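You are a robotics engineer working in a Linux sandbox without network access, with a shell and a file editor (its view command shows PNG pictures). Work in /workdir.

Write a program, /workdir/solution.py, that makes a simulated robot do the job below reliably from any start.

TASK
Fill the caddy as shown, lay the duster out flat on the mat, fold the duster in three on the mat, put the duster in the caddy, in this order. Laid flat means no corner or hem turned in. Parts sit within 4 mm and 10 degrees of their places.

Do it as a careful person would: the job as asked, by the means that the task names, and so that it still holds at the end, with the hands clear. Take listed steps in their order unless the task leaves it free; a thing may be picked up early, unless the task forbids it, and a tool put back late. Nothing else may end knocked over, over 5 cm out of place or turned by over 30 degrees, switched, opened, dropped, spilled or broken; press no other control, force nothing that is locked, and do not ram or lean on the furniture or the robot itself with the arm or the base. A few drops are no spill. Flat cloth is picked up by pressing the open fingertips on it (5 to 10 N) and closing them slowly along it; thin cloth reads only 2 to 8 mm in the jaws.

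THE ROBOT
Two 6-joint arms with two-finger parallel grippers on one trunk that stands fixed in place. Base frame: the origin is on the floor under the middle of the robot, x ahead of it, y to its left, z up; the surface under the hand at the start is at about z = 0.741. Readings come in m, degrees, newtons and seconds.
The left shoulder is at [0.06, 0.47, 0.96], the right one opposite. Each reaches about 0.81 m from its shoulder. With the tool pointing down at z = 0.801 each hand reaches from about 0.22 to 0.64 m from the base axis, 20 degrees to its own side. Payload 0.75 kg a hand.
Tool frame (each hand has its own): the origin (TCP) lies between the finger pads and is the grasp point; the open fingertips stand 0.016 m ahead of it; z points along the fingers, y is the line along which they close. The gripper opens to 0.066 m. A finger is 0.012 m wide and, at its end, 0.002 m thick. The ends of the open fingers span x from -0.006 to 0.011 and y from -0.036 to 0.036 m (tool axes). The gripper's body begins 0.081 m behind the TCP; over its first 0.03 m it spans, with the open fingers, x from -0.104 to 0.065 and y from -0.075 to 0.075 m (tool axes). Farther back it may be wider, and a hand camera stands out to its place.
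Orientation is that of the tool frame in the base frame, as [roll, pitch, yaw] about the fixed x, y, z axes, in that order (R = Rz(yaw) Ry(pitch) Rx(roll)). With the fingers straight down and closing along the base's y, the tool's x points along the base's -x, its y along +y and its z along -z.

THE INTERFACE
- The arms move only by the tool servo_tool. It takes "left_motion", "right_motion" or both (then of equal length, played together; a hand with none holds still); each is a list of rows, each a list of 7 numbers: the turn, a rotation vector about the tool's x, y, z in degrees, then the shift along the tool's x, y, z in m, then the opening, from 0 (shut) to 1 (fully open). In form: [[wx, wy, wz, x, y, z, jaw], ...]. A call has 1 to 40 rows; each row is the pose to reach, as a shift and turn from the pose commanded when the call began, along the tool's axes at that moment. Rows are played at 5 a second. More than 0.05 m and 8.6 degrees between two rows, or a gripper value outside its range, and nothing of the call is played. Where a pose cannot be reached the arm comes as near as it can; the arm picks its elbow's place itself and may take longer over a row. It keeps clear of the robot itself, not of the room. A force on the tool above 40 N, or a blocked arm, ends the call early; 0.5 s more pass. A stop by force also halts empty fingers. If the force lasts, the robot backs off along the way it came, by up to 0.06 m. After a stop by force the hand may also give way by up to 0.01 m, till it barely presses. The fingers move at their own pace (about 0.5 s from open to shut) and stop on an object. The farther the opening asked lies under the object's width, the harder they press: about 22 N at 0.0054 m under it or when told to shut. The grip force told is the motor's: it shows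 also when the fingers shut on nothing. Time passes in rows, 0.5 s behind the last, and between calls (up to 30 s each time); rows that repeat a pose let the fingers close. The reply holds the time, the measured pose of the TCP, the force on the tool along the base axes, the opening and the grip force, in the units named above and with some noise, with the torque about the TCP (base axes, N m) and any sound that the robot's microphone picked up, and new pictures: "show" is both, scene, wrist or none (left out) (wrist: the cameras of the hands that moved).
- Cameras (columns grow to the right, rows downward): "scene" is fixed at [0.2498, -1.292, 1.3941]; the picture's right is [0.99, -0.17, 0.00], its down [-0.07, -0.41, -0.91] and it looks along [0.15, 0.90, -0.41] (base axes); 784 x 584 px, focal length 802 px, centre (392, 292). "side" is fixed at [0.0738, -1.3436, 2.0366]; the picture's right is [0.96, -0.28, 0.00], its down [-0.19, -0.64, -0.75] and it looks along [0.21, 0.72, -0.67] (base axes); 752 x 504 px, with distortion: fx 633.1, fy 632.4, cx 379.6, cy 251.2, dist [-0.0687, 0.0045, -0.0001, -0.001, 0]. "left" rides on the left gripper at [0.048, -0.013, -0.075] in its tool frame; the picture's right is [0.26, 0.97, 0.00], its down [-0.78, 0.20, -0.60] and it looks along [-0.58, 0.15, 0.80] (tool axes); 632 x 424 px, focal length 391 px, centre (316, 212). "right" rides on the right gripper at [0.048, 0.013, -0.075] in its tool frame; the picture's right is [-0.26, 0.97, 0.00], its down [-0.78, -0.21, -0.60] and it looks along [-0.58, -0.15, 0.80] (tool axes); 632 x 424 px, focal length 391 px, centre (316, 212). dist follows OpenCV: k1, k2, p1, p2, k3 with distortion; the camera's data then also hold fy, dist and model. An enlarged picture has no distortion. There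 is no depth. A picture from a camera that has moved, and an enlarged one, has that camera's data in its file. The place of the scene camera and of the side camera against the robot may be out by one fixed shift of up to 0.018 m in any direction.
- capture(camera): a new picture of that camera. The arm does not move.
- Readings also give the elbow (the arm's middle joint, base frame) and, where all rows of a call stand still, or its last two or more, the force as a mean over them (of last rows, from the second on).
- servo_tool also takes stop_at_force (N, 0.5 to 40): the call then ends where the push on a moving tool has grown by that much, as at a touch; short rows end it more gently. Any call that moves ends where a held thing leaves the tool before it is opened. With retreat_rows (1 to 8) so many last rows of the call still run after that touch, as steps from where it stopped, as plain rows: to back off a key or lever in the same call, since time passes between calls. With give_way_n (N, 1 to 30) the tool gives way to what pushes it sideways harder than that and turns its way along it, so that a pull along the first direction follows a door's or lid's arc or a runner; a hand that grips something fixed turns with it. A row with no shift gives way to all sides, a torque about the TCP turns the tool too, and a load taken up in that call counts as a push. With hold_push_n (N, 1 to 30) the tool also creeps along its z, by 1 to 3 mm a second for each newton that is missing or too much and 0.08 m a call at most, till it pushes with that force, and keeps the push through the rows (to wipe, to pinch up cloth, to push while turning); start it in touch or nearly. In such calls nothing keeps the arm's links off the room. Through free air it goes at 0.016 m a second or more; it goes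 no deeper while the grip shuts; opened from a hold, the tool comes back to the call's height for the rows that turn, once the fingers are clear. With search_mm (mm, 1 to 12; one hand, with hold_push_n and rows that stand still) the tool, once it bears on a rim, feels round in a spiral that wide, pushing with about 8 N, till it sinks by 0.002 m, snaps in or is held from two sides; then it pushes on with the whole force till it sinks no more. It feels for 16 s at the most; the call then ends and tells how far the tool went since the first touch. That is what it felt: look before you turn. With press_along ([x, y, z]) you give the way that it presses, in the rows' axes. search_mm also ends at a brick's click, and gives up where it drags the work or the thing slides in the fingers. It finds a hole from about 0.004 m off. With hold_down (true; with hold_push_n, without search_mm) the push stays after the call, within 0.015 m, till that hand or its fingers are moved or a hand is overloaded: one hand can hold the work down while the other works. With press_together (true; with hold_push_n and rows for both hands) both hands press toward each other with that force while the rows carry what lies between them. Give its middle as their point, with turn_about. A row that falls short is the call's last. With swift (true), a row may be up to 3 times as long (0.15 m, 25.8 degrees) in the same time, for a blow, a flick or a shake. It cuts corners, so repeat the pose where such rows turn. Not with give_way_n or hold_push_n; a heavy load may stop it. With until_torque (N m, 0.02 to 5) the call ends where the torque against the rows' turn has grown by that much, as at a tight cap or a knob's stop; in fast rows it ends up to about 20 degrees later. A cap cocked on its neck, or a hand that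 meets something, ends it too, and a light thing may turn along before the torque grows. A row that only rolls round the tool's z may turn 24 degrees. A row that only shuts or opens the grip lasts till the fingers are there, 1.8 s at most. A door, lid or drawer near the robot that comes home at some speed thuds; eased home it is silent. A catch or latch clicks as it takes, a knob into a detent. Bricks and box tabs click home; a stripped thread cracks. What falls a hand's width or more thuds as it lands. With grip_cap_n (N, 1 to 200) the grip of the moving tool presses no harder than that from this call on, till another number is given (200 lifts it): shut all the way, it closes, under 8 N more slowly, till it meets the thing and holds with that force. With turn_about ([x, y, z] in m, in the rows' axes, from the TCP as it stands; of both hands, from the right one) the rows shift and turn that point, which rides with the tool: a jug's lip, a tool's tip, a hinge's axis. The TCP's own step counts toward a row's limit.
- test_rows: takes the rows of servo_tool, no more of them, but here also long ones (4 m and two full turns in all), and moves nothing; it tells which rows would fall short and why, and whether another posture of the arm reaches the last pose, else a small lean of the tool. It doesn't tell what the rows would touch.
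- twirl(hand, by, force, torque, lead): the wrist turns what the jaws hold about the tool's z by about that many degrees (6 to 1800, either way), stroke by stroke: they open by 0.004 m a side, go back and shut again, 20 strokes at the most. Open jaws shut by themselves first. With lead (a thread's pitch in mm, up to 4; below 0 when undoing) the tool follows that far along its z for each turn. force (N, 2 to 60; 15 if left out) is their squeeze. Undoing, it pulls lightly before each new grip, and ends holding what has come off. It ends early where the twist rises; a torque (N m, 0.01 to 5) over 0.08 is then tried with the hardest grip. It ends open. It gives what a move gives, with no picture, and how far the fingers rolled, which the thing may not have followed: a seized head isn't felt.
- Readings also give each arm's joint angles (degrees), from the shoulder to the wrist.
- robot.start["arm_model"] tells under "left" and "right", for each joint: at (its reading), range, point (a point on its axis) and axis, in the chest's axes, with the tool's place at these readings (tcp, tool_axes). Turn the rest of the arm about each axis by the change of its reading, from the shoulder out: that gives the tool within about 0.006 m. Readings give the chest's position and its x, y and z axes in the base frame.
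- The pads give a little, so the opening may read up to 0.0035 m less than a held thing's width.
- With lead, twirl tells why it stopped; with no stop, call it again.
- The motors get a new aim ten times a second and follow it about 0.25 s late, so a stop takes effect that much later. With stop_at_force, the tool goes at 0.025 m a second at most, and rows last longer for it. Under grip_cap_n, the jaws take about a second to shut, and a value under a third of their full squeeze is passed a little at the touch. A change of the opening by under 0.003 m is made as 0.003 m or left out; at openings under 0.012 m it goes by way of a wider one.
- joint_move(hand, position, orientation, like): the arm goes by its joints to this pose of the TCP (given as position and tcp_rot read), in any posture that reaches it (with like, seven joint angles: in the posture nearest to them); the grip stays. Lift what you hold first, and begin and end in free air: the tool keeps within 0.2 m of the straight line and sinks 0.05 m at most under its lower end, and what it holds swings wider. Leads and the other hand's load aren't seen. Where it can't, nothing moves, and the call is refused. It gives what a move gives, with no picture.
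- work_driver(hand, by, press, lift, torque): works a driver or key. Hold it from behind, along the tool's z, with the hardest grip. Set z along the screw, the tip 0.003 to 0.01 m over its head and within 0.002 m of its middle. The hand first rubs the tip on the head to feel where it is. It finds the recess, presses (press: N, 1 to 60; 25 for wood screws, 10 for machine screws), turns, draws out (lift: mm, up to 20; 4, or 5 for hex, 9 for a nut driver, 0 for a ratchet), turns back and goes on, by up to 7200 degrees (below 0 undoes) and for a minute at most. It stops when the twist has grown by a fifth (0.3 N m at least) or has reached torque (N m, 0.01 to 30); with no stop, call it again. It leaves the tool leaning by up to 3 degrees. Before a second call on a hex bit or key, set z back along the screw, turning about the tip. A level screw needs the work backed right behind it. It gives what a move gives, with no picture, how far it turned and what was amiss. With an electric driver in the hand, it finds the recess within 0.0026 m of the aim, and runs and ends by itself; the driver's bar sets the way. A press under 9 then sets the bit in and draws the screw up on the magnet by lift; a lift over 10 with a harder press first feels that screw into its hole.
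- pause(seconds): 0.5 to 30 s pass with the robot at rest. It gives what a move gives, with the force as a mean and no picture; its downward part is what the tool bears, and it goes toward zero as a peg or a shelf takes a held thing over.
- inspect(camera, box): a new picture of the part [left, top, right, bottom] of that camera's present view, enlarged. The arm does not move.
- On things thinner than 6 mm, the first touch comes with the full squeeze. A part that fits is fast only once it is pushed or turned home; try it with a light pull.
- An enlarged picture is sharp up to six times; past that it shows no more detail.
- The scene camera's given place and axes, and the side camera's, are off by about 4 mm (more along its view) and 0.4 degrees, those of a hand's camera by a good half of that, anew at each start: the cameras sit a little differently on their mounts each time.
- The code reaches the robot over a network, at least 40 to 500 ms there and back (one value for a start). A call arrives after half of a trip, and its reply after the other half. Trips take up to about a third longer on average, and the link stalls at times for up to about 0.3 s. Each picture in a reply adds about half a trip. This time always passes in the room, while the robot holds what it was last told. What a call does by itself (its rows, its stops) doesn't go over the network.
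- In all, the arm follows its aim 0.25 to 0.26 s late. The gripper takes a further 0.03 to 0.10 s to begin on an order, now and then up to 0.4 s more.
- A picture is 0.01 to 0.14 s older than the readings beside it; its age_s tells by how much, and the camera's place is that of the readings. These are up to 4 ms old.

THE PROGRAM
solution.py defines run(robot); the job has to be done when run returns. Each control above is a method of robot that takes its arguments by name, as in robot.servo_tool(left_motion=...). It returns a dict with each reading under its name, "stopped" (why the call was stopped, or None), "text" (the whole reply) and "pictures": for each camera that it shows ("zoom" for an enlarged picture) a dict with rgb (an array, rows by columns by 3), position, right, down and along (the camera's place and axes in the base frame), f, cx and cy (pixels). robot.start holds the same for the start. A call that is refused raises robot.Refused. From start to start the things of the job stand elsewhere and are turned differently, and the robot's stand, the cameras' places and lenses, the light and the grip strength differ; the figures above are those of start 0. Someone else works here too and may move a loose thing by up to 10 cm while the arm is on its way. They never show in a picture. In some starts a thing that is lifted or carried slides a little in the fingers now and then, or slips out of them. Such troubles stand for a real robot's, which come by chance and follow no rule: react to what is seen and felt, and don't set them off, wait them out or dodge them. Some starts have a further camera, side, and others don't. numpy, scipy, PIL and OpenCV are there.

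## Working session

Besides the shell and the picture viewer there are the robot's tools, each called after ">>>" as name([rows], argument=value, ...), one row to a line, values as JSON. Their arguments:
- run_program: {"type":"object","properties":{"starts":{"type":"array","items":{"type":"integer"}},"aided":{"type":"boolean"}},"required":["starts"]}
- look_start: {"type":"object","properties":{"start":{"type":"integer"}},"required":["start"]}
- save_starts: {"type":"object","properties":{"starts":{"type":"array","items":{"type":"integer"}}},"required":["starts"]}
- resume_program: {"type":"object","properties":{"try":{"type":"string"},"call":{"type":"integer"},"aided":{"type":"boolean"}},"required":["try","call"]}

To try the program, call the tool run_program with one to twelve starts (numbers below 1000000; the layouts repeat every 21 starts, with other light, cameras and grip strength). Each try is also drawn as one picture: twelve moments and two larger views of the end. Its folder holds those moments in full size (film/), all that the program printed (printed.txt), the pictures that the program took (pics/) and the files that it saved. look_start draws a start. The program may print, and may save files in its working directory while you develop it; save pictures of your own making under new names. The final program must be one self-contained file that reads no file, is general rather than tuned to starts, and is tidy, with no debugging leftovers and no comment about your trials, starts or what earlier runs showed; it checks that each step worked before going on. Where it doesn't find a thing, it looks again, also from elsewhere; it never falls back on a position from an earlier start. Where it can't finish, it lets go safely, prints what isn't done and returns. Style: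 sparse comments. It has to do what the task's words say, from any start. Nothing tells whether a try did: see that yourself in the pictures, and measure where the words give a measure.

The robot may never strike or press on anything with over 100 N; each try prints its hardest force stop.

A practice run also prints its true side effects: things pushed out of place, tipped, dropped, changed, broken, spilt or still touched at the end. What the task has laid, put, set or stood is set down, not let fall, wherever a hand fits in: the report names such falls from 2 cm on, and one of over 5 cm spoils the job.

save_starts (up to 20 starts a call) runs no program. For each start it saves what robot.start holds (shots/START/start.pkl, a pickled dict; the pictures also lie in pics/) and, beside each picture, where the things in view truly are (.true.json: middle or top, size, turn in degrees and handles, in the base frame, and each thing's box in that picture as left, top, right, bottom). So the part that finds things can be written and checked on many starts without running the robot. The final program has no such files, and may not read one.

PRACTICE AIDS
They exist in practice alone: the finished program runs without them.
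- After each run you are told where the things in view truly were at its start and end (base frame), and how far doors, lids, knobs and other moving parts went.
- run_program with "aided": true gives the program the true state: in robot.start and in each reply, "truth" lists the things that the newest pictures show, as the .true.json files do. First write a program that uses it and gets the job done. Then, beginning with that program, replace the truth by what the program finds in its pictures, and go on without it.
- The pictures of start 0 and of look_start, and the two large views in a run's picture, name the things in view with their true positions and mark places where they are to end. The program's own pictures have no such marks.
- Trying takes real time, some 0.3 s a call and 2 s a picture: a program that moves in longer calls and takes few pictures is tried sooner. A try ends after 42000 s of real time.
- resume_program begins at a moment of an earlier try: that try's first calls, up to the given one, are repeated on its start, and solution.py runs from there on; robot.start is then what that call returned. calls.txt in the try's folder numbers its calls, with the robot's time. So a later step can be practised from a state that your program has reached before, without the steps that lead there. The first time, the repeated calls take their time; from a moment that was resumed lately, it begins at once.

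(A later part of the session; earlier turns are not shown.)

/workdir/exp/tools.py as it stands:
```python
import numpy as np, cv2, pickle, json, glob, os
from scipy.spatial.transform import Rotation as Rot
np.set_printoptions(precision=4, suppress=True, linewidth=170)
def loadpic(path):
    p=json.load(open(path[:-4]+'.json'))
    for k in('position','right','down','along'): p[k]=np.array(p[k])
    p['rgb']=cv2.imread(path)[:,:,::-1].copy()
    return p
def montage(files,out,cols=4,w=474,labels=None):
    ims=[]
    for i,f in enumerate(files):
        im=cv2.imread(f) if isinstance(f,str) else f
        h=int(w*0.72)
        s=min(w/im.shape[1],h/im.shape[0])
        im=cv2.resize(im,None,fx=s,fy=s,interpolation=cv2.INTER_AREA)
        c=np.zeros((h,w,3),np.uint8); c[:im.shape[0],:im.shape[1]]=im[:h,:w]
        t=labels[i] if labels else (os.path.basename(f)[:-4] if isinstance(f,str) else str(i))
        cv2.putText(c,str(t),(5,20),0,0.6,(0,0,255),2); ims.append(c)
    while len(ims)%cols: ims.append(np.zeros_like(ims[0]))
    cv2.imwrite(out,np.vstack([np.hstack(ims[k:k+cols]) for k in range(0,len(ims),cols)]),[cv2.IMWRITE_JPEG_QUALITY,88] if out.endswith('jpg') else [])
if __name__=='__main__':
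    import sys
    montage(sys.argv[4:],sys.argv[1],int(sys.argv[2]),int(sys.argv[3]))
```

>>> run_program(starts=[234,235,236,237,238,239,240,241,242,243,244,245])

```text
start 234: the program ran to its end; ended at 478 s after 345 calls; force stops 0; side effects: none; picture: runs/042_start234/film.png
truly, at the start (base frame, m): caddy middle [0.426, -0.35, 0.755], turned -87.0 degrees; beeswax tin middle [0.327, 0.357, 0.757], turned -75.0 degrees; cork rubbing block middle [0.395, 0.435, 0.758], turned 137.0 degrees; pale filler stick middle [0.427, 0.337, 0.765], turned 91.0 degrees; dark filler stick middle [0.429, 0.278, 0.765], turned -4.0 degrees; small oil bottle middle [0.274, 0.291, 0.781], turned 145.0 degrees; duster middle [0.534, 0.378, 0.752], its own corners [[0.413, 0.481, 0.741], [0.462, 0.261, 0.746], [0.633, 0.311, 0.742], [0.626, 0.48, 0.742]], 51% lying open; mat top [0.44, 0.015, 0.743], turned -90.0 degrees; caddy top [0.427, -0.382, 0.746], turned -87.0 degrees; leaflet middle [0.769, 0.22, 0.873], turned -90.0 degrees
truly, at the end (base frame, m): caddy middle [0.416, -0.364, 0.755], turned -86.0 degrees; beeswax tin middle [0.292, -0.303, 0.771], turned -169.0 degrees; cork rubbing block middle [0.36, -0.299, 0.772], turned 93.0 degrees; pale filler stick middle [0.416, -0.295, 0.779], turned -6.0 degrees; dark filler stick middle [0.466, -0.292, 0.779], turned -93.0 degrees; small oil bottle middle [0.53, -0.288, 0.795], turned 68.0 degrees; duster middle [0.406, -0.384, 0.752], its own corners [[0.535, -0.321, 0.781], [0.281, -0.381, 0.781], [0.294, -0.442, 0.747], [0.529, -0.361, 0.746]], 35% lying open; mat top [0.44, 0.015, 0.743], turned -90.0 degrees; caddy top [0.418, -0.396, 0.746], turned -86.0 degrees; forked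 post middle [0.33, -0.561, 0.75], turned 0.0 degrees; model slat middle [0.498, -0.5, 0.745], turned 0.0 degrees; crest rail middle [0.498, -0.556, 0.747], turned 0.0 degrees; model leg middle [0.31, -0.667, 0.768], turned -93.0 degrees; cherry plank middle [0.498, -0.61, 0.752], turned 0.0 degrees; dark plank middle [0.498, -0.653, 0.752], turned 0.0 degrees; model leg middle [0.318, -0.733, 0.768], turned -88.0 degrees
done

start 235: the program ran to its end; ended at 447 s after 343 calls; force stops 0; side effects: none; picture: runs/042_start235/film.png
truly, at the start (base frame, m): caddy middle [0.515, -0.253, 0.755], turned -85.0 degrees; beeswax tin middle [0.364, 0.57, 0.757], turned -173.0 degrees; cork rubbing block middle [0.443, 0.508, 0.759], turned -127.0 degrees; pale filler stick middle [0.425, 0.432, 0.765], turned 39.0 degrees; dark filler stick middle [0.289, 0.3, 0.765], turned -56.0 degrees; small oil bottle middle [0.354, 0.451, 0.781], turned 31.0 degrees; duster middle [0.578, 0.453, 0.741], its own corners [[0.429, 0.59, 0.741], [0.438, 0.312, 0.744], [0.721, 0.321, 0.741], [0.71, 0.6, 0.741]], 100% lying open; mat top [0.49, 0.115, 0.743], turned -90.0 degrees; caddy top [0.518, -0.285, 0.746], turned -85.0 degrees
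truly, at the end (base frame, m): caddy middle [0.509, -0.263, 0.755], turned -84.0 degrees; beeswax tin middle [0.383, -0.209, 0.771], turned 71.0 degrees; cork rubbing block middle [0.45, -0.201, 0.772], turned 95.0 degrees; pale filler stick middle [0.506, -0.194, 0.779], turned -69.0 degrees; dark filler stick middle [0.555, -0.189, 0.779], turned -130.0 degrees; small oil bottle middle [0.618, -0.183, 0.795], turned -80.0 degrees; duster middle [0.493, -0.288, 0.753], its own corners [[0.607, -0.22, 0.76], [0.359, -0.292, 0.764], [0.378, -0.346, 0.747], [0.611, -0.283, 0.747]], 35% lying open; mat top [0.49, 0.115, 0.743], turned -90.0 degrees; caddy top [0.512, -0.295, 0.746], turned -84.0 degrees; forked post middle [0.38, -0.461, 0.75], turned 0.0 degrees; model leg middle [0.36, -0.567, 0.768], turned -93.0 degrees; model slat middle [0.548, -0.4, 0.745], turned 0.0 degrees; model leg middle [0.368, -0.633, 0.768], turned -88.0 degrees; crest rail middle [0.548, -0.456, 0.747], turned 0.0 degrees; cherry plank middle [0.548, -0.51, 0.752], turned 0.0 degrees; dark plank middle [0.548, -0.553, 0.752], turned 0.0 degrees
the beeswax tin is not where it was
done

start 236: the program ran to its end; ended at 430 s after 322 calls; force stops 0; side effects: none; picture: runs/042_start236/film.png
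truly, at the start (base frame, m): caddy middle [0.456, -0.352, 0.755], turned -90.0 degrees; beeswax tin middle [0.279, 0.394, 0.757], turned -92.0 degrees; cork rubbing block middle [0.391, 0.412, 0.758], turned -155.0 degrees; pale filler stick middle [0.341, 0.356, 0.765], turned -103.0 degrees; dark filler stick middle [0.368, 0.461, 0.765], turned 94.0 degrees; small oil bottle middle [0.395, 0.309, 0.781], turned 165.0 degrees; duster middle [0.539, 0.307, 0.743], its own corners [[0.41, 0.464, 0.741], [0.379, 0.205, 0.744], [0.656, 0.152, 0.741], [0.681, 0.429, 0.762]], 98% lying open; mat top [0.44, 0.015, 0.743], turned -90.0 degrees; caddy top [0.456, -0.384, 0.746], turned -90.0 degrees
truly, at the end (base frame, m): caddy middle [0.454, -0.358, 0.755], turned -89.0 degrees; beeswax tin middle [0.332, -0.292, 0.771], turned 169.0 degrees; cork rubbing block middle [0.401, -0.291, 0.772], turned 91.0 degrees; pale filler stick middle [0.457, -0.29, 0.779], turned 158.0 degrees; dark filler stick middle [0.507, -0.289, 0.779], turned 9.0 degrees; small oil bottle middle [0.571, -0.288, 0.795], turned 72.0 degrees; duster middle [0.455, -0.38, 0.751], its own corners [[0.59, -0.329, 0.759], [0.322, -0.356, 0.765], [0.326, -0.433, 0.747], [0.525, -0.405, 0.747]], 35% lying open; mat top [0.44, 0.015, 0.743], turned -90.0 degrees; caddy top [0.455, -0.39, 0.746], turned -89.0 degrees; forked post middle [0.33, -0.561, 0.75], turned 0.0 degrees; model slat middle [0.498, -0.5, 0.745], turned 0.0 degrees; crest rail middle [0.498, -0.556, 0.747], turned 0.0 degrees; model leg middle [0.31, -0.667, 0.768], turned -93.0 degrees; cherry plank middle [0.498, -0.61, 0.752], turned 0.0 degrees; dark plank middle [0.498, -0.653, 0.752], turned 0.0 degrees; model leg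 middle [0.318, -0.733, 0.768], turned -88.0 degrees
done

start 237: the program ran to its end; ended at 449 s after 327 calls; force stops 0; side effects: none; picture: runs/042_start237/film.png
truly, at the start (base frame, m): caddy middle [0.456, -0.354, 0.755], turned -86.0 degrees; beeswax tin middle [0.359, 0.306, 0.757], turned 98.0 degrees; cork rubbing block middle [0.376, 0.382, 0.758], turned -84.0 degrees; pale filler stick middle [0.285, 0.343, 0.765], turned -25.0 degrees; dark filler stick middle [0.299, 0.466, 0.765], turned -80.0 degrees; small oil bottle middle [0.31, 0.399, 0.781], turned 162.0 degrees; duster middle [0.534, 0.378, 0.752], its own corners [[0.413, 0.481, 0.741], [0.462, 0.26, 0.746], [0.633, 0.311, 0.742], [0.626, 0.48, 0.742]], 51% lying open; mat top [0.44, 0.015, 0.743], turned -90.0 degrees; caddy top [0.459, -0.386, 0.746], turned -86.0 degrees
truly, at the end (base frame, m): caddy middle [0.457, -0.359, 0.755], turned -86.0 degrees; beeswax tin middle [0.333, -0.299, 0.771], turned 15.0 degrees; cork rubbing block middle [0.4, -0.295, 0.772], turned 93.0 degrees; pale filler stick middle [0.456, -0.29, 0.779], turned -112.0 degrees; dark filler stick middle [0.506, -0.287, 0.779], turned 163.0 degrees; small oil bottle middle [0.57, -0.282, 0.795], turned 53.0 degrees; duster middle [0.445, -0.386, 0.753], its own corners [[0.585, -0.331, 0.756], [0.327, -0.368, 0.774], [0.304, -0.425, 0.75], [0.565, -0.365, 0.747]], 36% lying open; mat top [0.44, 0.015, 0.743], turned -90.0 degrees; caddy top [0.459, -0.391, 0.746], turned -86.0 degrees; forked post middle [0.33, -0.561, 0.75], turned 0.0 degrees; model slat middle [0.498, -0.5, 0.745], turned 0.0 degrees; model leg middle [0.31, -0.667, 0.768], turned -93.0 degrees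; crest rail middle [0.498, -0.556, 0.747], turned 0.0 degrees; cherry plank middle [0.498, -0.61, 0.752], turned 0.0 degrees; model leg middle [0.318, -0.733, 0.768], turned -88.0 degrees; dark plank middle [0.498, -0.653, 0.752], turned 0.0 degrees
done

start 238: the program ran to its end; ended at 517 s after 386 calls; force stops 0; side effects: none; picture: runs/042_start238/film.png
truly, at the start (base frame, m): caddy middle [0.496, -0.408, 0.755], turned -93.0 degrees; beeswax tin middle [0.381, 0.387, 0.757], turned -91.0 degrees; cork rubbing block middle [0.36, 0.285, 0.758], turned 118.0 degrees; pale filler stick middle [0.292, 0.396, 0.765], turned -84.0 degrees; dark filler stick middle [0.29, 0.168, 0.765], turned 0.0 degrees; small oil bottle middle [0.432, 0.257, 0.781], turned 108.0 degrees; duster middle [0.586, 0.304, 0.741], its own corners [[0.438, 0.447, 0.741], [0.442, 0.167, 0.744], [0.724, 0.168, 0.749], [0.72, 0.446, 0.741]], 100% lying open; mat top [0.49, -0.035, 0.743], turned -90.0 degrees; caddy top [0.494, -0.44, 0.746], turned -93.0 degrees
truly, at the end (base frame, m): caddy middle [0.49, -0.42, 0.755], turned -91.0 degrees; beeswax tin middle [0.372, -0.349, 0.771], turned 178.0 degrees; cork rubbing block middle [0.439, -0.351, 0.772], turned 88.0 degrees; pale filler stick middle [0.495, -0.352, 0.779], turned 173.0 degrees; dark filler stick middle [0.545, -0.353, 0.779], turned -66.0 degrees; small oil bottle middle [0.61, -0.354, 0.795], turned 21.0 degrees; duster middle [0.469, -0.461, 0.75], its own corners [[0.622, -0.439, 0.749], [0.362, -0.404, 0.767], [0.341, -0.481, 0.749], [0.598, -0.496, 0.747]], 37% lying open; mat top [0.49, -0.035, 0.743], turned -90.0 degrees; caddy top [0.489, -0.452, 0.746], turned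 -91.0 degrees; forked post middle [0.38, -0.611, 0.75], turned 0.0 degrees; model slat middle [0.548, -0.55, 0.745], turned 0.0 degrees; model leg middle [0.36, -0.717, 0.768], turned -93.0 degrees; crest rail middle [0.548, -0.606, 0.747], turned 0.0 degrees
the beeswax tin is not where it was
done

start 239: the program ran to its end; ended at 521 s after 313 calls; force stops 0; side effects: none; picture: runs/042_start239/film.png
truly, at the start (base frame, m): caddy middle [0.505, -0.398, 0.755], turned -86.0 degrees; beeswax tin middle [0.38, 0.347, 0.757], turned 128.0 degrees; cork rubbing block middle [0.432, 0.261, 0.758], turned -134.0 degrees; pale filler stick middle [0.302, 0.279, 0.765], turned -65.0 degrees; dark filler stick middle [0.29, 0.338, 0.765], turned -124.0 degrees; small oil bottle middle [0.353, 0.263, 0.781], turned 6.0 degrees; duster middle [0.589, 0.292, 0.742], its own corners [[0.454, 0.446, 0.741], [0.434, 0.176, 0.744], [0.714, 0.142, 0.741], [0.734, 0.42, 0.746]], 100% lying open; mat top [0.49, -0.035, 0.743], turned -90.0 degrees; caddy top [0.507, -0.43, 0.746], turned -86.0 degrees
truly, at the end (base frame, m): caddy middle [0.506, -0.404, 0.755], turned -84.0 degrees; beeswax tin middle [0.38, -0.348, 0.771], turned 36.0 degrees; cork rubbing block middle [0.447, -0.342, 0.772], turned 95.0 degrees; pale filler stick middle [0.503, -0.336, 0.779], turned -140.0 degrees; dark filler stick middle [0.553, -0.331, 0.779], turned 154.0 degrees; small oil bottle middle [0.616, -0.324, 0.795], turned -70.0 degrees; duster middle [0.518, -0.438, 0.75], its own corners [[0.652, -0.387, 0.765], [0.39, -0.398, 0.761], [0.382, -0.487, 0.747], [0.659, -0.48, 0.751]], 37% lying open; mat top [0.49, -0.035, 0.743], turned -90.0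 degrees; caddy top [0.509, -0.436, 0.746], turned -84.0 degrees; forked post middle [0.38, -0.611, 0.75], turned 0.0 degrees; model slat middle [0.548, -0.55, 0.745], turned 0.0 degrees; model leg middle [0.36, -0.717, 0.768], turned -93.0 degrees; crest rail middle [0.548, -0.606, 0.747], turned 0.0 degrees
done

start 240: the program ran to its end; ended at 512 s after 341 calls; force stops 0; side effects: none; picture: runs/042_start240/film.png
truly, at the start (base frame, m): caddy middle [0.469, -0.357, 0.755], turned -96.0 degrees; beeswax tin middle [0.363, 0.351, 0.757], turned -88.0 degrees; cork rubbing block middle [0.299, 0.421, 0.758], turned -39.0 degrees; pale filler stick middle [0.404, 0.404, 0.765], turned -164.0 degrees; dark filler stick middle [0.421, 0.344, 0.765], turned 126.0 degrees; small oil bottle middle [0.269, 0.334, 0.781], turned -171.0 degrees; duster middle [0.534, 0.378, 0.752], its own corners [[0.413, 0.481, 0.741], [0.462, 0.26, 0.746], [0.633, 0.311, 0.742], [0.626, 0.48, 0.742]], 51% lying open; mat top [0.44, 0.015, 0.743], turned -90.0 degrees; caddy top [0.465, -0.389, 0.746], turned -96.0 degrees; leaflet middle [0.769, 0.22, 0.873], turned -90.0 degrees
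truly, at the end (base frame, m): caddy middle [0.462, -0.368, 0.755], turned -94.0 degrees; beeswax tin middle [0.346, -0.293, 0.771], turned 169.0 degrees; cork rubbing block middle [0.415, -0.297, 0.772], turned -95.0 degrees; pale filler stick middle [0.471, -0.3, 0.779], turned 78.0 degrees; dark filler stick middle [0.521, -0.304, 0.779], turned 23.0 degrees; small oil bottle middle [0.585, -0.307, 0.795], turned 97.0 degrees; duster middle [0.455, -0.398, 0.752], its own corners [[0.605, -0.382, 0.752], [0.34, -0.347, 0.767], [0.318, -0.409, 0.748], [0.559, -0.394, 0.748]], 39% lying open; mat top [0.44, 0.015, 0.743], turned -90.0 degrees; caddy top [0.46, -0.4, 0.746], turned -94.0 degrees; forked post middle [0.33, -0.561, 0.75], turned 0.0 degrees; model slat middle [0.498, -0.5, 0.745], turned 0.0 degrees; crest rail middle [0.498, -0.556, 0.747], turned 0.0 degrees; model leg middle [0.31, -0.667, 0.768], turned -93.0 degrees; cherry plank middle [0.498, -0.61, 0.752], turned 0.0 degrees; dark plank middle [0.498, -0.653, 0.752], turned 0.0 degrees; model leg middle [0.318, -0.733, 0.768], turned -88.0 degrees
done

start 241: the program ran to its end; ended at 487 s after 355 calls; force stops 0; side effects: none; picture: runs/042_start241/film.png
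truly, at the start (base frame, m): caddy middle [0.49, -0.416, 0.755], turned -93.0 degrees; beeswax tin middle [0.357, 0.339, 0.757], turned -39.0 degrees; cork rubbing block middle [0.437, 0.409, 0.758], turned -91.0 degrees; pale filler stick middle [0.471, 0.301, 0.765], turned 141.0 degrees; dark filler stick middle [0.31, 0.408, 0.765], turned 54.0 degrees; small oil bottle middle [0.364, 0.251, 0.781], turned -138.0 degrees; duster middle [0.584, 0.328, 0.752], its own corners [[0.463, 0.431, 0.741], [0.512, 0.21, 0.746], [0.683, 0.261, 0.742], [0.676, 0.43, 0.742]], 51% lying open; mat top [0.49, -0.035, 0.743], turned -90.0 degrees; caddy top [0.489, -0.447, 0.746], turned -93.0 degrees; leaflet middle [0.819, 0.17, 0.873], turned -90.0 degrees
truly, at the end (base frame, m): caddy middle [0.48, -0.424, 0.755], turned -92.0 degrees; beeswax tin middle [0.362, -0.351, 0.771], turned -133.0 degrees; cork rubbing block middle [0.43, -0.355, 0.772], turned 88.0 degrees; pale filler stick middle [0.487, -0.356, 0.779], turned 44.0 degrees; dark filler stick middle [0.537, -0.358, 0.779], turned -48.0 degrees; small oil bottle middle [0.601, -0.36, 0.795], turned 141.0 degrees; duster middle [0.477, -0.455, 0.753], its own corners [[0.624, -0.442, 0.755], [0.359, -0.405, 0.767], [0.374, -0.51, 0.747], [0.587, -0.421, 0.752]], 38% lying open; mat top [0.49, -0.035, 0.743], turned -90.0 degrees; caddy top [0.479, -0.456, 0.746], turned -92.0 degrees; forked post middle [0.38, -0.611, 0.75], turned 0.0 degrees; model slat middle [0.548, -0.55, 0.745], turned 0.0 degrees; model leg middle [0.36, -0.717, 0.768], turned -93.0 degrees; crest rail middle [0.548, -0.606, 0.747], turned 0.0 degrees
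done

start 242: the program ran to its end; ended at 471 s after 367 calls; force stops 0; side effects: none; picture: runs/042_start242/film.png
truly, at the start (base frame, m): caddy middle [0.502, -0.408, 0.755], turned -84.0 degrees; beeswax tin middle [0.369, 0.271, 0.757], turned -166.0 degrees; cork rubbing block middle [0.418, 0.341, 0.758], turned -118.0 degrees; pale filler stick middle [0.445, 0.255, 0.765], turned 133.0 degrees; dark filler stick middle [0.359, 0.367, 0.765], turned 133.0 degrees; small oil bottle middle [0.299, 0.284, 0.781], turned 86.0 degrees; duster middle [0.592, 0.266, 0.742], its own corners [[0.438, 0.402, 0.741], [0.455, 0.122, 0.744], [0.729, 0.138, 0.758], [0.719, 0.413, 0.742]], 100% lying open; mat top [0.49, -0.035, 0.743], turned -90.0 degrees; caddy top [0.505, -0.439, 0.746], turned -84.0 degrees
truly, at the end (base frame, m): caddy middle [0.496, -0.415, 0.755], turned -83.0 degrees; beeswax tin middle [0.368, -0.362, 0.771], turned 106.0 degrees; cork rubbing block middle [0.436, -0.353, 0.772], turned 97.0 degrees; pale filler stick middle [0.492, -0.347, 0.779], turned 51.0 degrees; dark filler stick middle [0.541, -0.341, 0.779], turned 35.0 degrees; small oil bottle middle [0.605, -0.333, 0.795], turned 16.0 degrees; duster middle [0.494, -0.444, 0.752], its own corners [[0.591, -0.371, 0.771], [0.361, -0.417, 0.761], [0.374, -0.48, 0.747], [0.619, -0.463, 0.747]], 34% lying open; mat top [0.49, -0.035, 0.743], turned -90.0 degrees; caddy top [0.5, -0.447, 0.746], turned -83.0 degrees; forked post middle [0.38, -0.611, 0.75], turned 0.0 degrees; model slat middle [0.548, -0.55, 0.745], turned 0.0 degrees; model leg middle [0.36, -0.717, 0.768], turned -93.0 degrees; crest rail middle [0.548, -0.606, 0.747], turned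 0.0 degrees
the beeswax tin is not where it was
done

start 243: the program ran to its end; ended at 496 s after 370 calls; force stops 1, the hardest at 40 N; side effects: none; picture: runs/042_start243/film.png
truly, at the start (base frame, m): caddy middle [0.506, -0.425, 0.755], turned -90.0 degrees; beeswax tin middle [0.355, 0.363, 0.757], turned 80.0 degrees; cork rubbing block middle [0.468, 0.261, 0.758], turned 168.0 degrees; pale filler stick middle [0.414, 0.259, 0.765], turned 51.0 degrees; dark filler stick middle [0.309, 0.265, 0.765], turned -168.0 degrees; small oil bottle middle [0.43, 0.333, 0.781], turned 8.0 degrees; duster middle [0.584, 0.328, 0.752], its own corners [[0.463, 0.431, 0.741], [0.512, 0.21, 0.746], [0.683, 0.261, 0.742], [0.676, 0.43, 0.742]], 51% lying open; mat top [0.49, -0.035, 0.743], turned -90.0 degrees; caddy top [0.506, -0.457, 0.746], turned -90.0 degrees
truly, at the end (base frame, m): caddy middle [0.499, -0.433, 0.755], turned -89.0 degrees; beeswax tin middle [0.378, -0.368, 0.771], turned -18.0 degrees; cork rubbing block middle [0.446, -0.366, 0.772], turned 91.0 degrees; pale filler stick middle [0.502, -0.364, 0.779], turned -36.0 degrees; dark filler stick middle [0.552, -0.363, 0.779], turned 114.0 degrees; small oil bottle middle [0.616, -0.362, 0.795], turned -89.0 degrees; duster middle [0.496, -0.466, 0.752], its own corners [[0.61, -0.4, 0.75], [0.363, -0.427, 0.76], [0.354, -0.457, 0.747], [0.621, -0.518, 0.747]], 35% lying open; mat top [0.49, -0.035, 0.743], turned -90.0 degrees; caddy top [0.5, -0.465, 0.746], turned -89.0 degrees; forked post middle [0.38, -0.611, 0.75], turned 0.0 degrees; model slat middle [0.548, -0.55, 0.745], turned 0.0 degrees; model leg middle [0.36, -0.717, 0.768], turned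 -93.0 degrees; crest rail middle [0.548, -0.606, 0.747], turned 0.0 degrees
the beeswax tin is not where it was
the beeswax tin is not where it was
done

start 244: the program ran to its end; ended at 456 s after 326 calls; force stops 0; side effects: none; picture: runs/042_start244/film.png
truly, at the start (base frame, m): caddy middle [0.518, -0.469, 0.755], turned -88.0 degrees; beeswax tin middle [0.356, 0.32, 0.757], turned 1.0 degrees; cork rubbing block middle [0.456, 0.283, 0.758], turned -113.0 degrees; pale filler stick middle [0.45, 0.235, 0.765], turned -1.0 degrees; dark filler stick middle [0.341, 0.212, 0.765], turned 40.0 degrees; small oil bottle middle [0.404, 0.217, 0.781], turned -17.0 degrees; duster middle [0.584, 0.278, 0.752], its own corners [[0.463, 0.381, 0.741], [0.512, 0.16, 0.746], [0.683, 0.211, 0.742], [0.676, 0.38, 0.742]], 51% lying open; mat top [0.49, -0.085, 0.743], turned -90.0 degrees; caddy top [0.52, -0.501, 0.746], turned -88.0 degrees
truly, at the end (base frame, m): caddy middle [0.515, -0.474, 0.755], turned -87.0 degrees; beeswax tin middle [0.392, -0.411, 0.771], turned -87.0 degrees; cork rubbing block middle [0.46, -0.409, 0.772], turned 92.0 degrees; pale filler stick middle [0.517, -0.405, 0.779], turned -40.0 degrees; dark filler stick middle [0.566, -0.403, 0.779], turned -32.0 degrees; small oil bottle middle [0.63, -0.4, 0.795], turned -110.0 degrees; duster middle [0.523, -0.5, 0.751], its own corners [[0.663, -0.459, 0.758], [0.397, -0.461, 0.768], [0.423, -0.548, 0.747], [0.655, -0.514, 0.747]], 36% lying open; mat top [0.49, -0.085, 0.743], turned -90.0 degrees; caddy top [0.517, -0.506, 0.746], turned -87.0 degrees; forked post middle [0.38, -0.661, 0.75], turned 0.0 degrees; model slat middle [0.548,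 -0.6, 0.745], turned 0.0 degrees
done

start 245: the program ran to its end; ended at 618 s after 359 calls; force stops 0; side effects: none; picture: runs/042_start245/film.png
truly, at the start (base frame, m): caddy middle [0.474, -0.299, 0.755], turned -87.0 degrees; beeswax tin middle [0.358, 0.489, 0.757], turned 173.0 degrees; cork rubbing block middle [0.342, 0.376, 0.758], turned 51.0 degrees; pale filler stick middle [0.287, 0.411, 0.765], turned 59.0 degrees; dark filler stick middle [0.409, 0.349, 0.765], turned 46.0 degrees; small oil bottle middle [0.467, 0.378, 0.782], turned 31.0 degrees; duster middle [0.58, 0.361, 0.742], its own corners [[0.425, 0.493, 0.741], [0.446, 0.22, 0.745], [0.727, 0.233, 0.744], [0.705, 0.508, 0.741]], 100% lying open; mat top [0.49, 0.065, 0.743], turned -90.0 degrees; caddy top [0.476, -0.331, 0.746], turned -87.0 degrees
truly, at the end (base frame, m): caddy middle [0.468, -0.311, 0.755], turned -87.0 degrees; beeswax tin middle [0.344, -0.25, 0.771], turned 52.0 degrees; cork rubbing block middle [0.413, -0.246, 0.772], turned -88.0 degrees; pale filler stick middle [0.469, -0.243, 0.779], turned -44.0 degrees; dark filler stick middle [0.519, -0.24, 0.779], turned -50.0 degrees; small oil bottle middle [0.583, -0.237, 0.795], turned -73.0 degrees; duster middle [0.474, -0.338, 0.752], its own corners [[0.593, -0.273, 0.771], [0.33, -0.316, 0.751], [0.359, -0.327, 0.747], [0.586, -0.273, 0.747]], 42% lying open; mat top [0.49, 0.065, 0.743], turned -90.0 degrees; caddy top [0.47, -0.343, 0.746], turned -87.0 degrees; forked post middle [0.38, -0.511, 0.75], turned 0.0 degrees; model leg middle [0.36, -0.617, 0.768], turned -93.0 degrees; model slat middle [0.548, -0.45, 0.745], turned 0.0 degrees; crest rail middle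 [0.548, -0.506, 0.747], turned 0.0 degrees; model leg middle [0.368, -0.683, 0.768], turned -88.0 degrees; cherry plank middle [0.548, -0.56, 0.752], turned 0.0 degrees; dark plank middle [0.548, -0.603, 0.752], turned 0.0 degrees
the oil bottle has slid in the fingers
the cork block is not where it was
done
```

```bash
cd /workdir; cat exp/stages.py | head -60; python exp/stages.py 042 234 237; python exp/stages.py 042 238 241; python exp/stages.py 042 242 245; ls /tmp/m2*.png
```

```text
"""stages.py RUN first last : flat (both hands), folded and end picture of each try"""
import sys,glob,cv2,json; sys.path.insert(0,'/workdir/exp')
from tools import montage
ims=[];lab=[]
for d in sorted(glob.glob(f'/workdir/runs/{sys.argv[1]}_start*'))[int(sys.argv[2]):int(sys.argv[3])]:
    fs=sorted(f for f in glob.glob(d+'/pics/*.png') if 'left' in f or 'right' in f)
    z=[json.load(open(f[:-3]+'json')) for f in fs]
    z=[(j.get('position') or j.get('pos'))[2] for j in z]
    pairs=[i for i in range(len(fs)-1) if 'left.png' in fs[i] and 'right.png' in fs[i+1] and z[i]>0.98 and z[i+1]>0.98]
    for f,n in ((fs[pairs[-2]],'flat'),(fs[pairs[-2]+1],'flat'),(fs[pairs[-1]+1],'folded'),(fs[-1],'end')):
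        ims.append(cv2.imread(f)[:, 60:572]); lab.append(d.split('start')[1]+' '+n)
montage(ims,'/tmp/m%s.png'%sys.argv[2],4,400,lab)
/tmp/m2.pngTraceback (most recent call last):
  File "/workdir/exp/stages.py", line 12, in <module>
    montage(ims,'/tmp/m%s.png'%sys.argv[2],4,400,lab)
    ~~~~~~~^^^^^^^^^^^^^^^^^^^^^^^^^^^^^^^^^^^^^^^^^^
  File "/workdir/exp/tools.py", line 20, in montage
    cv2.imwrite(out,np.vstack([np.hstack(ims[k:k+cols]) for k in range(0,len(ims),cols)]),[cv2.IMWRITE_JPEG_QUALITY,88] if out.endswith('jpg') else [])
                    ~~~~~~~~~^^^^^^^^^^^^^^^^^^^^^^^^^^^^^^^^^^^^^^^^^^^^^^^^^^^^^^^^^^^^
    return _nx.concatenate(arrs, 0, dtype=dtype, casting=casting)
           ~~~~~~~~~~~~~~~^^^^^^^^^^^^^^^^^^^^^^^^^^^^^^^^^^^^^^^
ValueError: need at least one array to concatenate
Traceback (most recent call last):
  File "/workdir/exp/stages.py", line 12, in <module>
    montage(ims,'/tmp/m%s.png'%sys.argv[2],4,400,lab)
    ~~~~~~~^^^^^^^^^^^^^^^^^^^^^^^^^^^^^^^^^^^^^^^^^^
  File "/workdir/exp/tools.py", line 20, in montage
    cv2.imwrite(out,np.vstack([np.hstack(ims[k:k+cols]) for k in range(0,len(ims),cols)]),[cv2.IMWRITE_JPEG_QUALITY,88] if out.endswith('jpg') else [])
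                    ~~~~~~~~~^^^^^^^^^^^^^^^^^^^^^^^^^^^^^^^^^^^^^^^^^^^^^^^^^^^^^^^^^^^^
ValueError: need at least one array to concatenate
Traceback (most recent call last):
  File "/workdir/exp/stages.py", line 12, in <module>
    montage(ims,'/tmp/m%s.png'%sys.argv[2],4,400,lab)
    ~~~~~~~^^^^^^^^^^^^^^^^^^^^^^^^^^^^^^^^^^^^^^^^^^
  File "/workdir/exp/tools.py", line 20, in montage
    cv2.imwrite(out,np.vstack([np.hstack(ims[k:k+cols]) for k in range(0,len(ims),cols)]),[cv2.IMWRITE_JPEG_QUALITY,88] if out.endswith('jpg') else [])
                    ~~~~~~~~~^^^^^^^^^^^^^^^^^^^^^^^^^^^^^^^^^^^^^^^^^^^^^^^^^^^^^^^^^^^^
ValueError: need at least one array to concatenate
```

```bash
cd /workdir && python exp/stages.py 042 0 4; python exp/stages.py 042 4 8; python exp/stages.py 042 8 12; ls -la /tmp/m0.png /tmp/m4.png /tmp/m8.png
```

```text
-rw-r--r-- 1 agent agent 2692989 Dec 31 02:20 /tmp/m0.png
-rw-r--r-- 1 agent agent 2688962 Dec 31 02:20 /tmp/m4.png
-rw-r--r-- 1 agent agent 2546684 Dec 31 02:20 /tmp/m8.png
```

View /tmp/m0.png

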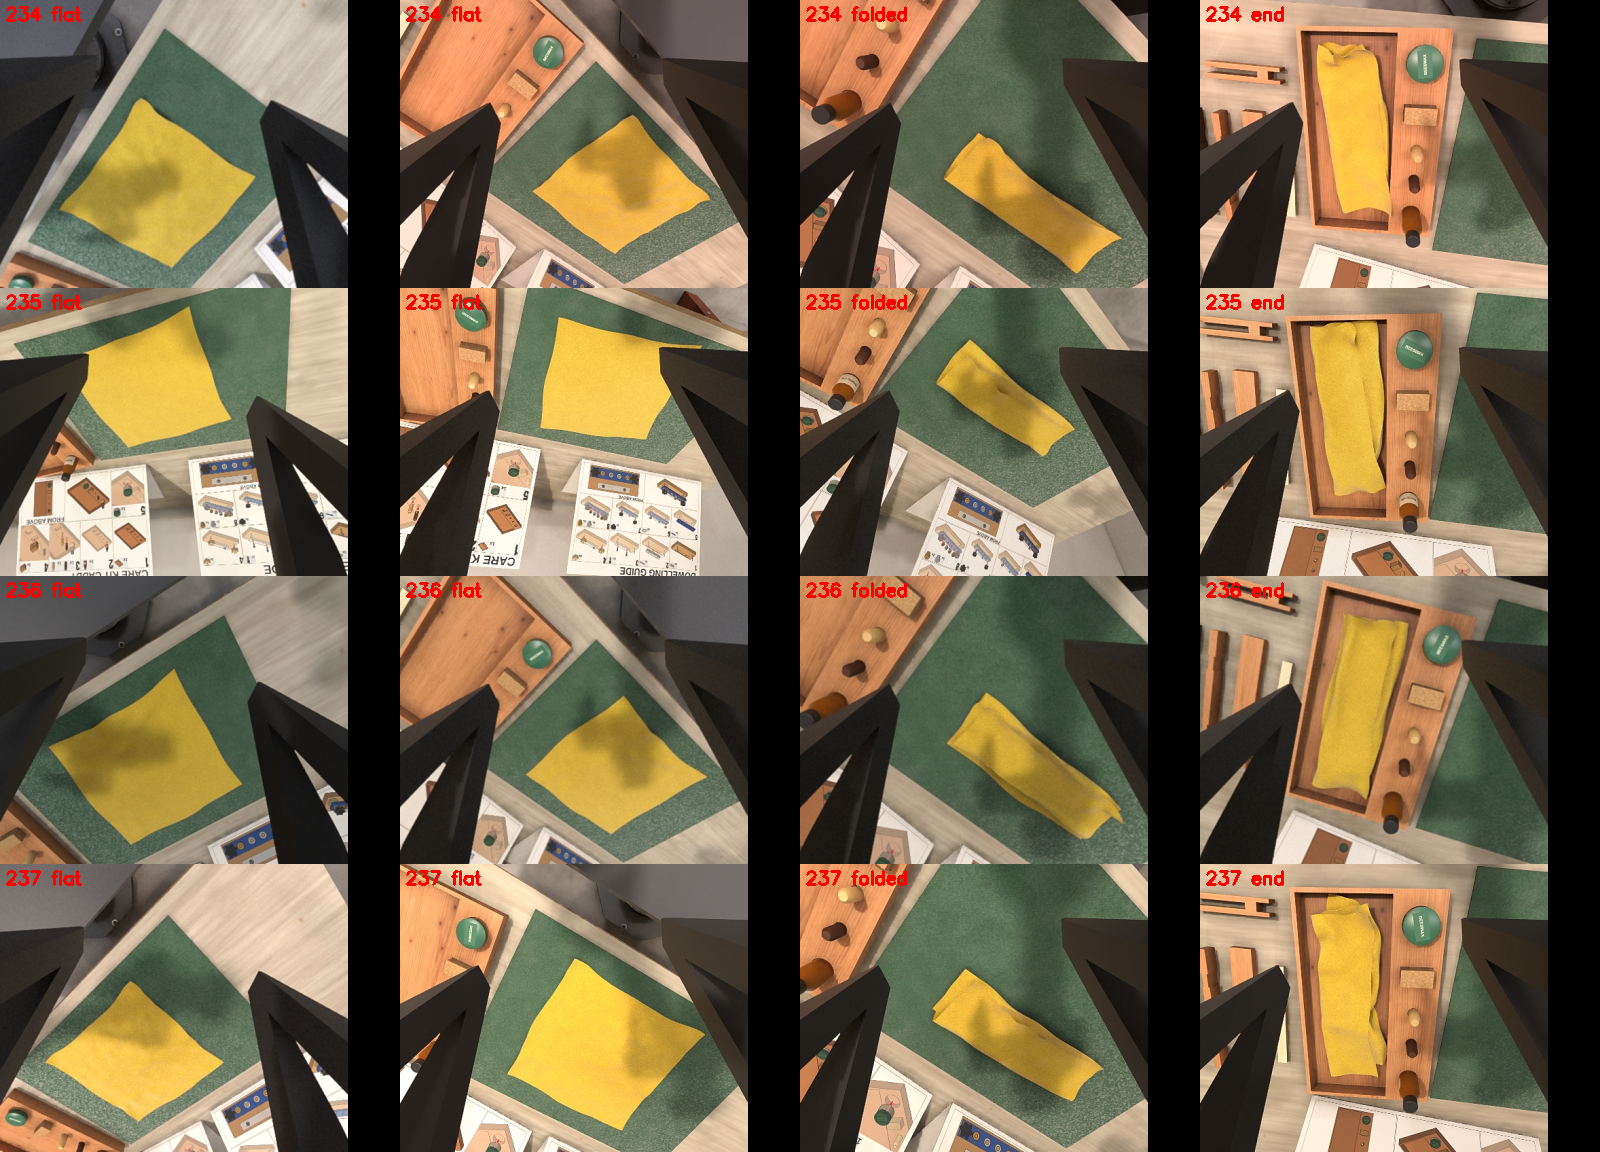

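View /tmp/m4.png

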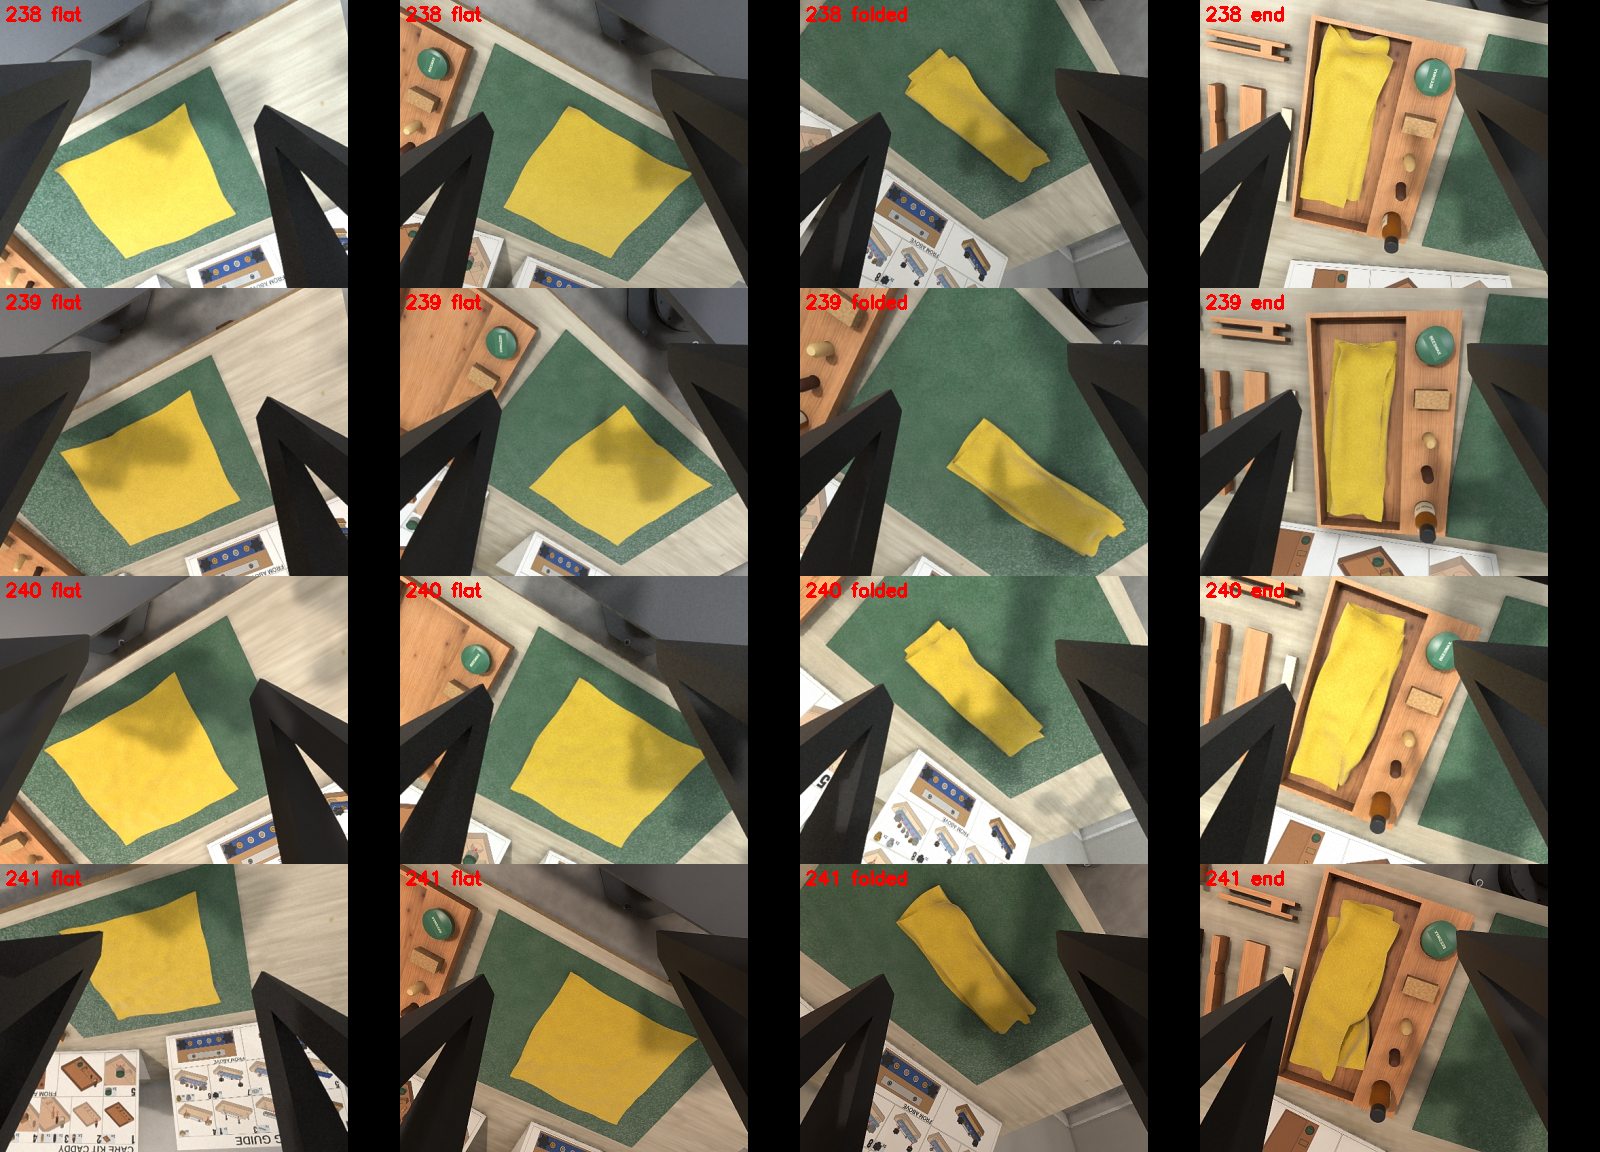

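View /tmp/m8.png

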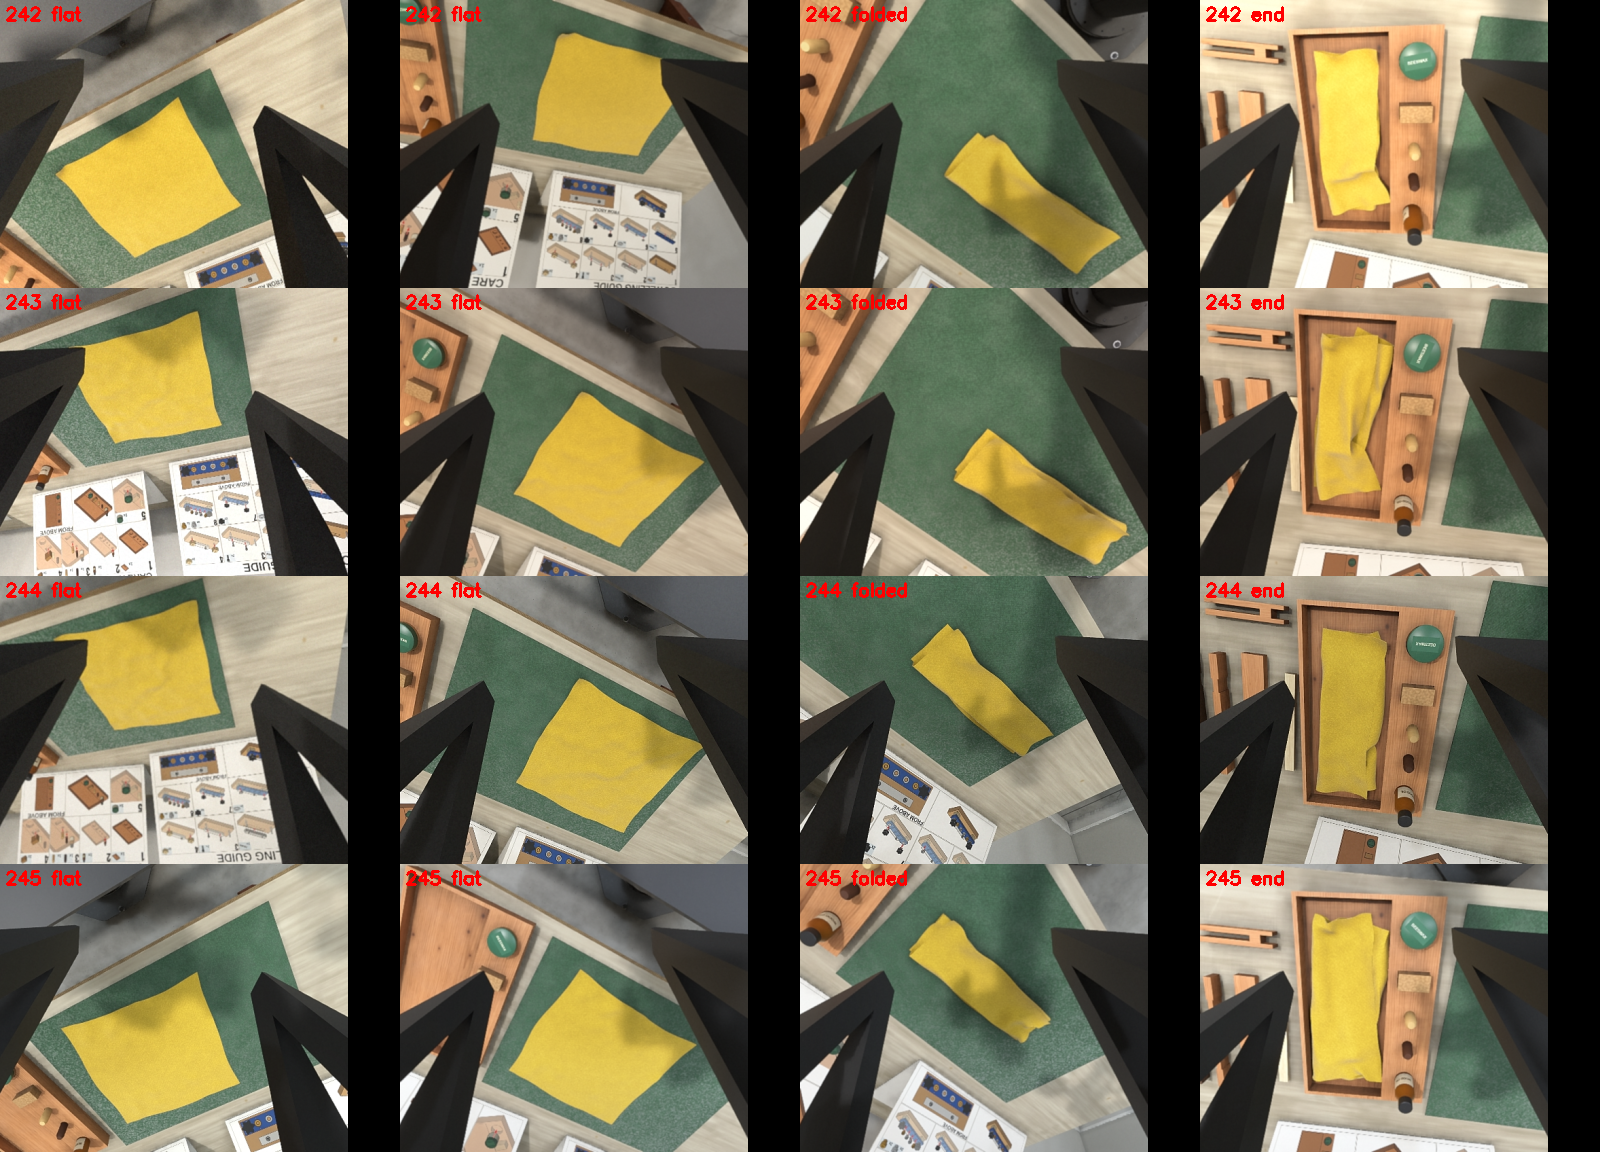

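```bash
cd /workdir && ls runs/042_start243 runs/042_start243/pics | head -90; cat runs/042_start243/printed.txt; sed -n 1,60p runs/042_start243/calls.txt | cut -c1-160
```

```text
runs/042_start243:
calls.txt
film
film.png
pics
printed.txt
solution.py

runs/042_start243/pics:
000_left.json
000_left.png
000_right.json
000_right.png
000_scene.json
000_scene.png
000_side.json
000_side.png
002_left.json
002_left.png
003_right.json
003_right.png
005_left.json
005_left.png
007_right.json
007_right.png
009_left.json
009_left.png
010_right.json
010_right.png
013_left.json
013_left.png
014_right.json
014_right.png
016_left.json
016_left.png
017_right.json
017_right.png
020_left.json
020_left.png
021_right.json
021_right.png
024_left.json
024_left.png
026_left.json
026_left.png
036_left.json
036_left.png
046_right.json
046_right.png
049_right.json
049_right.png
054_right.json
054_right.png
058_right.json
058_right.png
074_right.json
074_right.png
077_left.json
077_left.png
080_left.json
080_left.png
090_left.json
090_left.png
100_right.json
100_right.png
102_right.json
102_right.png
109_right.json
109_right.png
112_right.json
112_right.png
133_right.json
133_right.png
135_left.json
135_left.png
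139_left.json
139_left.png
144_left.json
144_left.png
154_right.json
154_right.png
156_right.json
156_right.png
162_right.json
162_right.png
166_right.json
166_right.png
188_right.json
188_right.png
190_left.json
the beeswax tin is not where it was
the beeswax tin is not where it was
done
1 1.9 s servo_tool
2 1.9 s capture
3 2.1 s capture
4 5.0 s servo_tool
5 5.2 s capture
6 5.3 s capture
7 7.7 s servo_tool
8 7.8 s capture
9 7.9 s capture
10 12.7 s servo_tool
11 12.8 s capture
12 12.9 s capture
13 16.4 s servo_tool
14 16.5 s capture
15 16.6 s capture
16 18.5 s servo_tool
17 18.6 s capture
18 18.7 s capture
19 27.5 s servo_tool
20 27.6 s capture
21 28.7 s servo_tool
22 28.8 s capture
23 30.8 s servo_tool
24 31.6 s servo_tool
25 32.4 s servo_tool
26 33.2 s servo_tool
27 35.1 s servo_tool
28 36.5 s servo_tool
29 39.9 s servo_tool
30 40.0 s capture
31 41.0 s servo_tool
32 42.0 s servo_tool
33 43.4 s servo_tool
34 44.7 s servo_tool
35 45.7 s servo_tool
36 48.5 s servo_tool
37 51.5 s servo_tool
38 51.6 s capture
39 53.0 s servo_tool
40 53.9 s servo_tool
41 54.0 s capture
42 56.0 s servo_tool
43 56.8 s servo_tool
44 59.1 s servo_tool
45 59.1 s capture
46 60.6 s servo_tool
47 64.2 s servo_tool
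48 64.3 s capture
49 66.3 s servo_tool
50 67.1 s servo_tool
51 68.0 s servo_tool
52 68.8 s servo_tool
53 70.6 s servo_tool
54 71.5 s servo_tool
55 72.5 s servo_tool
56 73.4 s servo_tool
57 74.2 s servo_tool
58 75.4 s servo_tool
59 76.6 s servo_tool
60 77.6 s servo_tool
```

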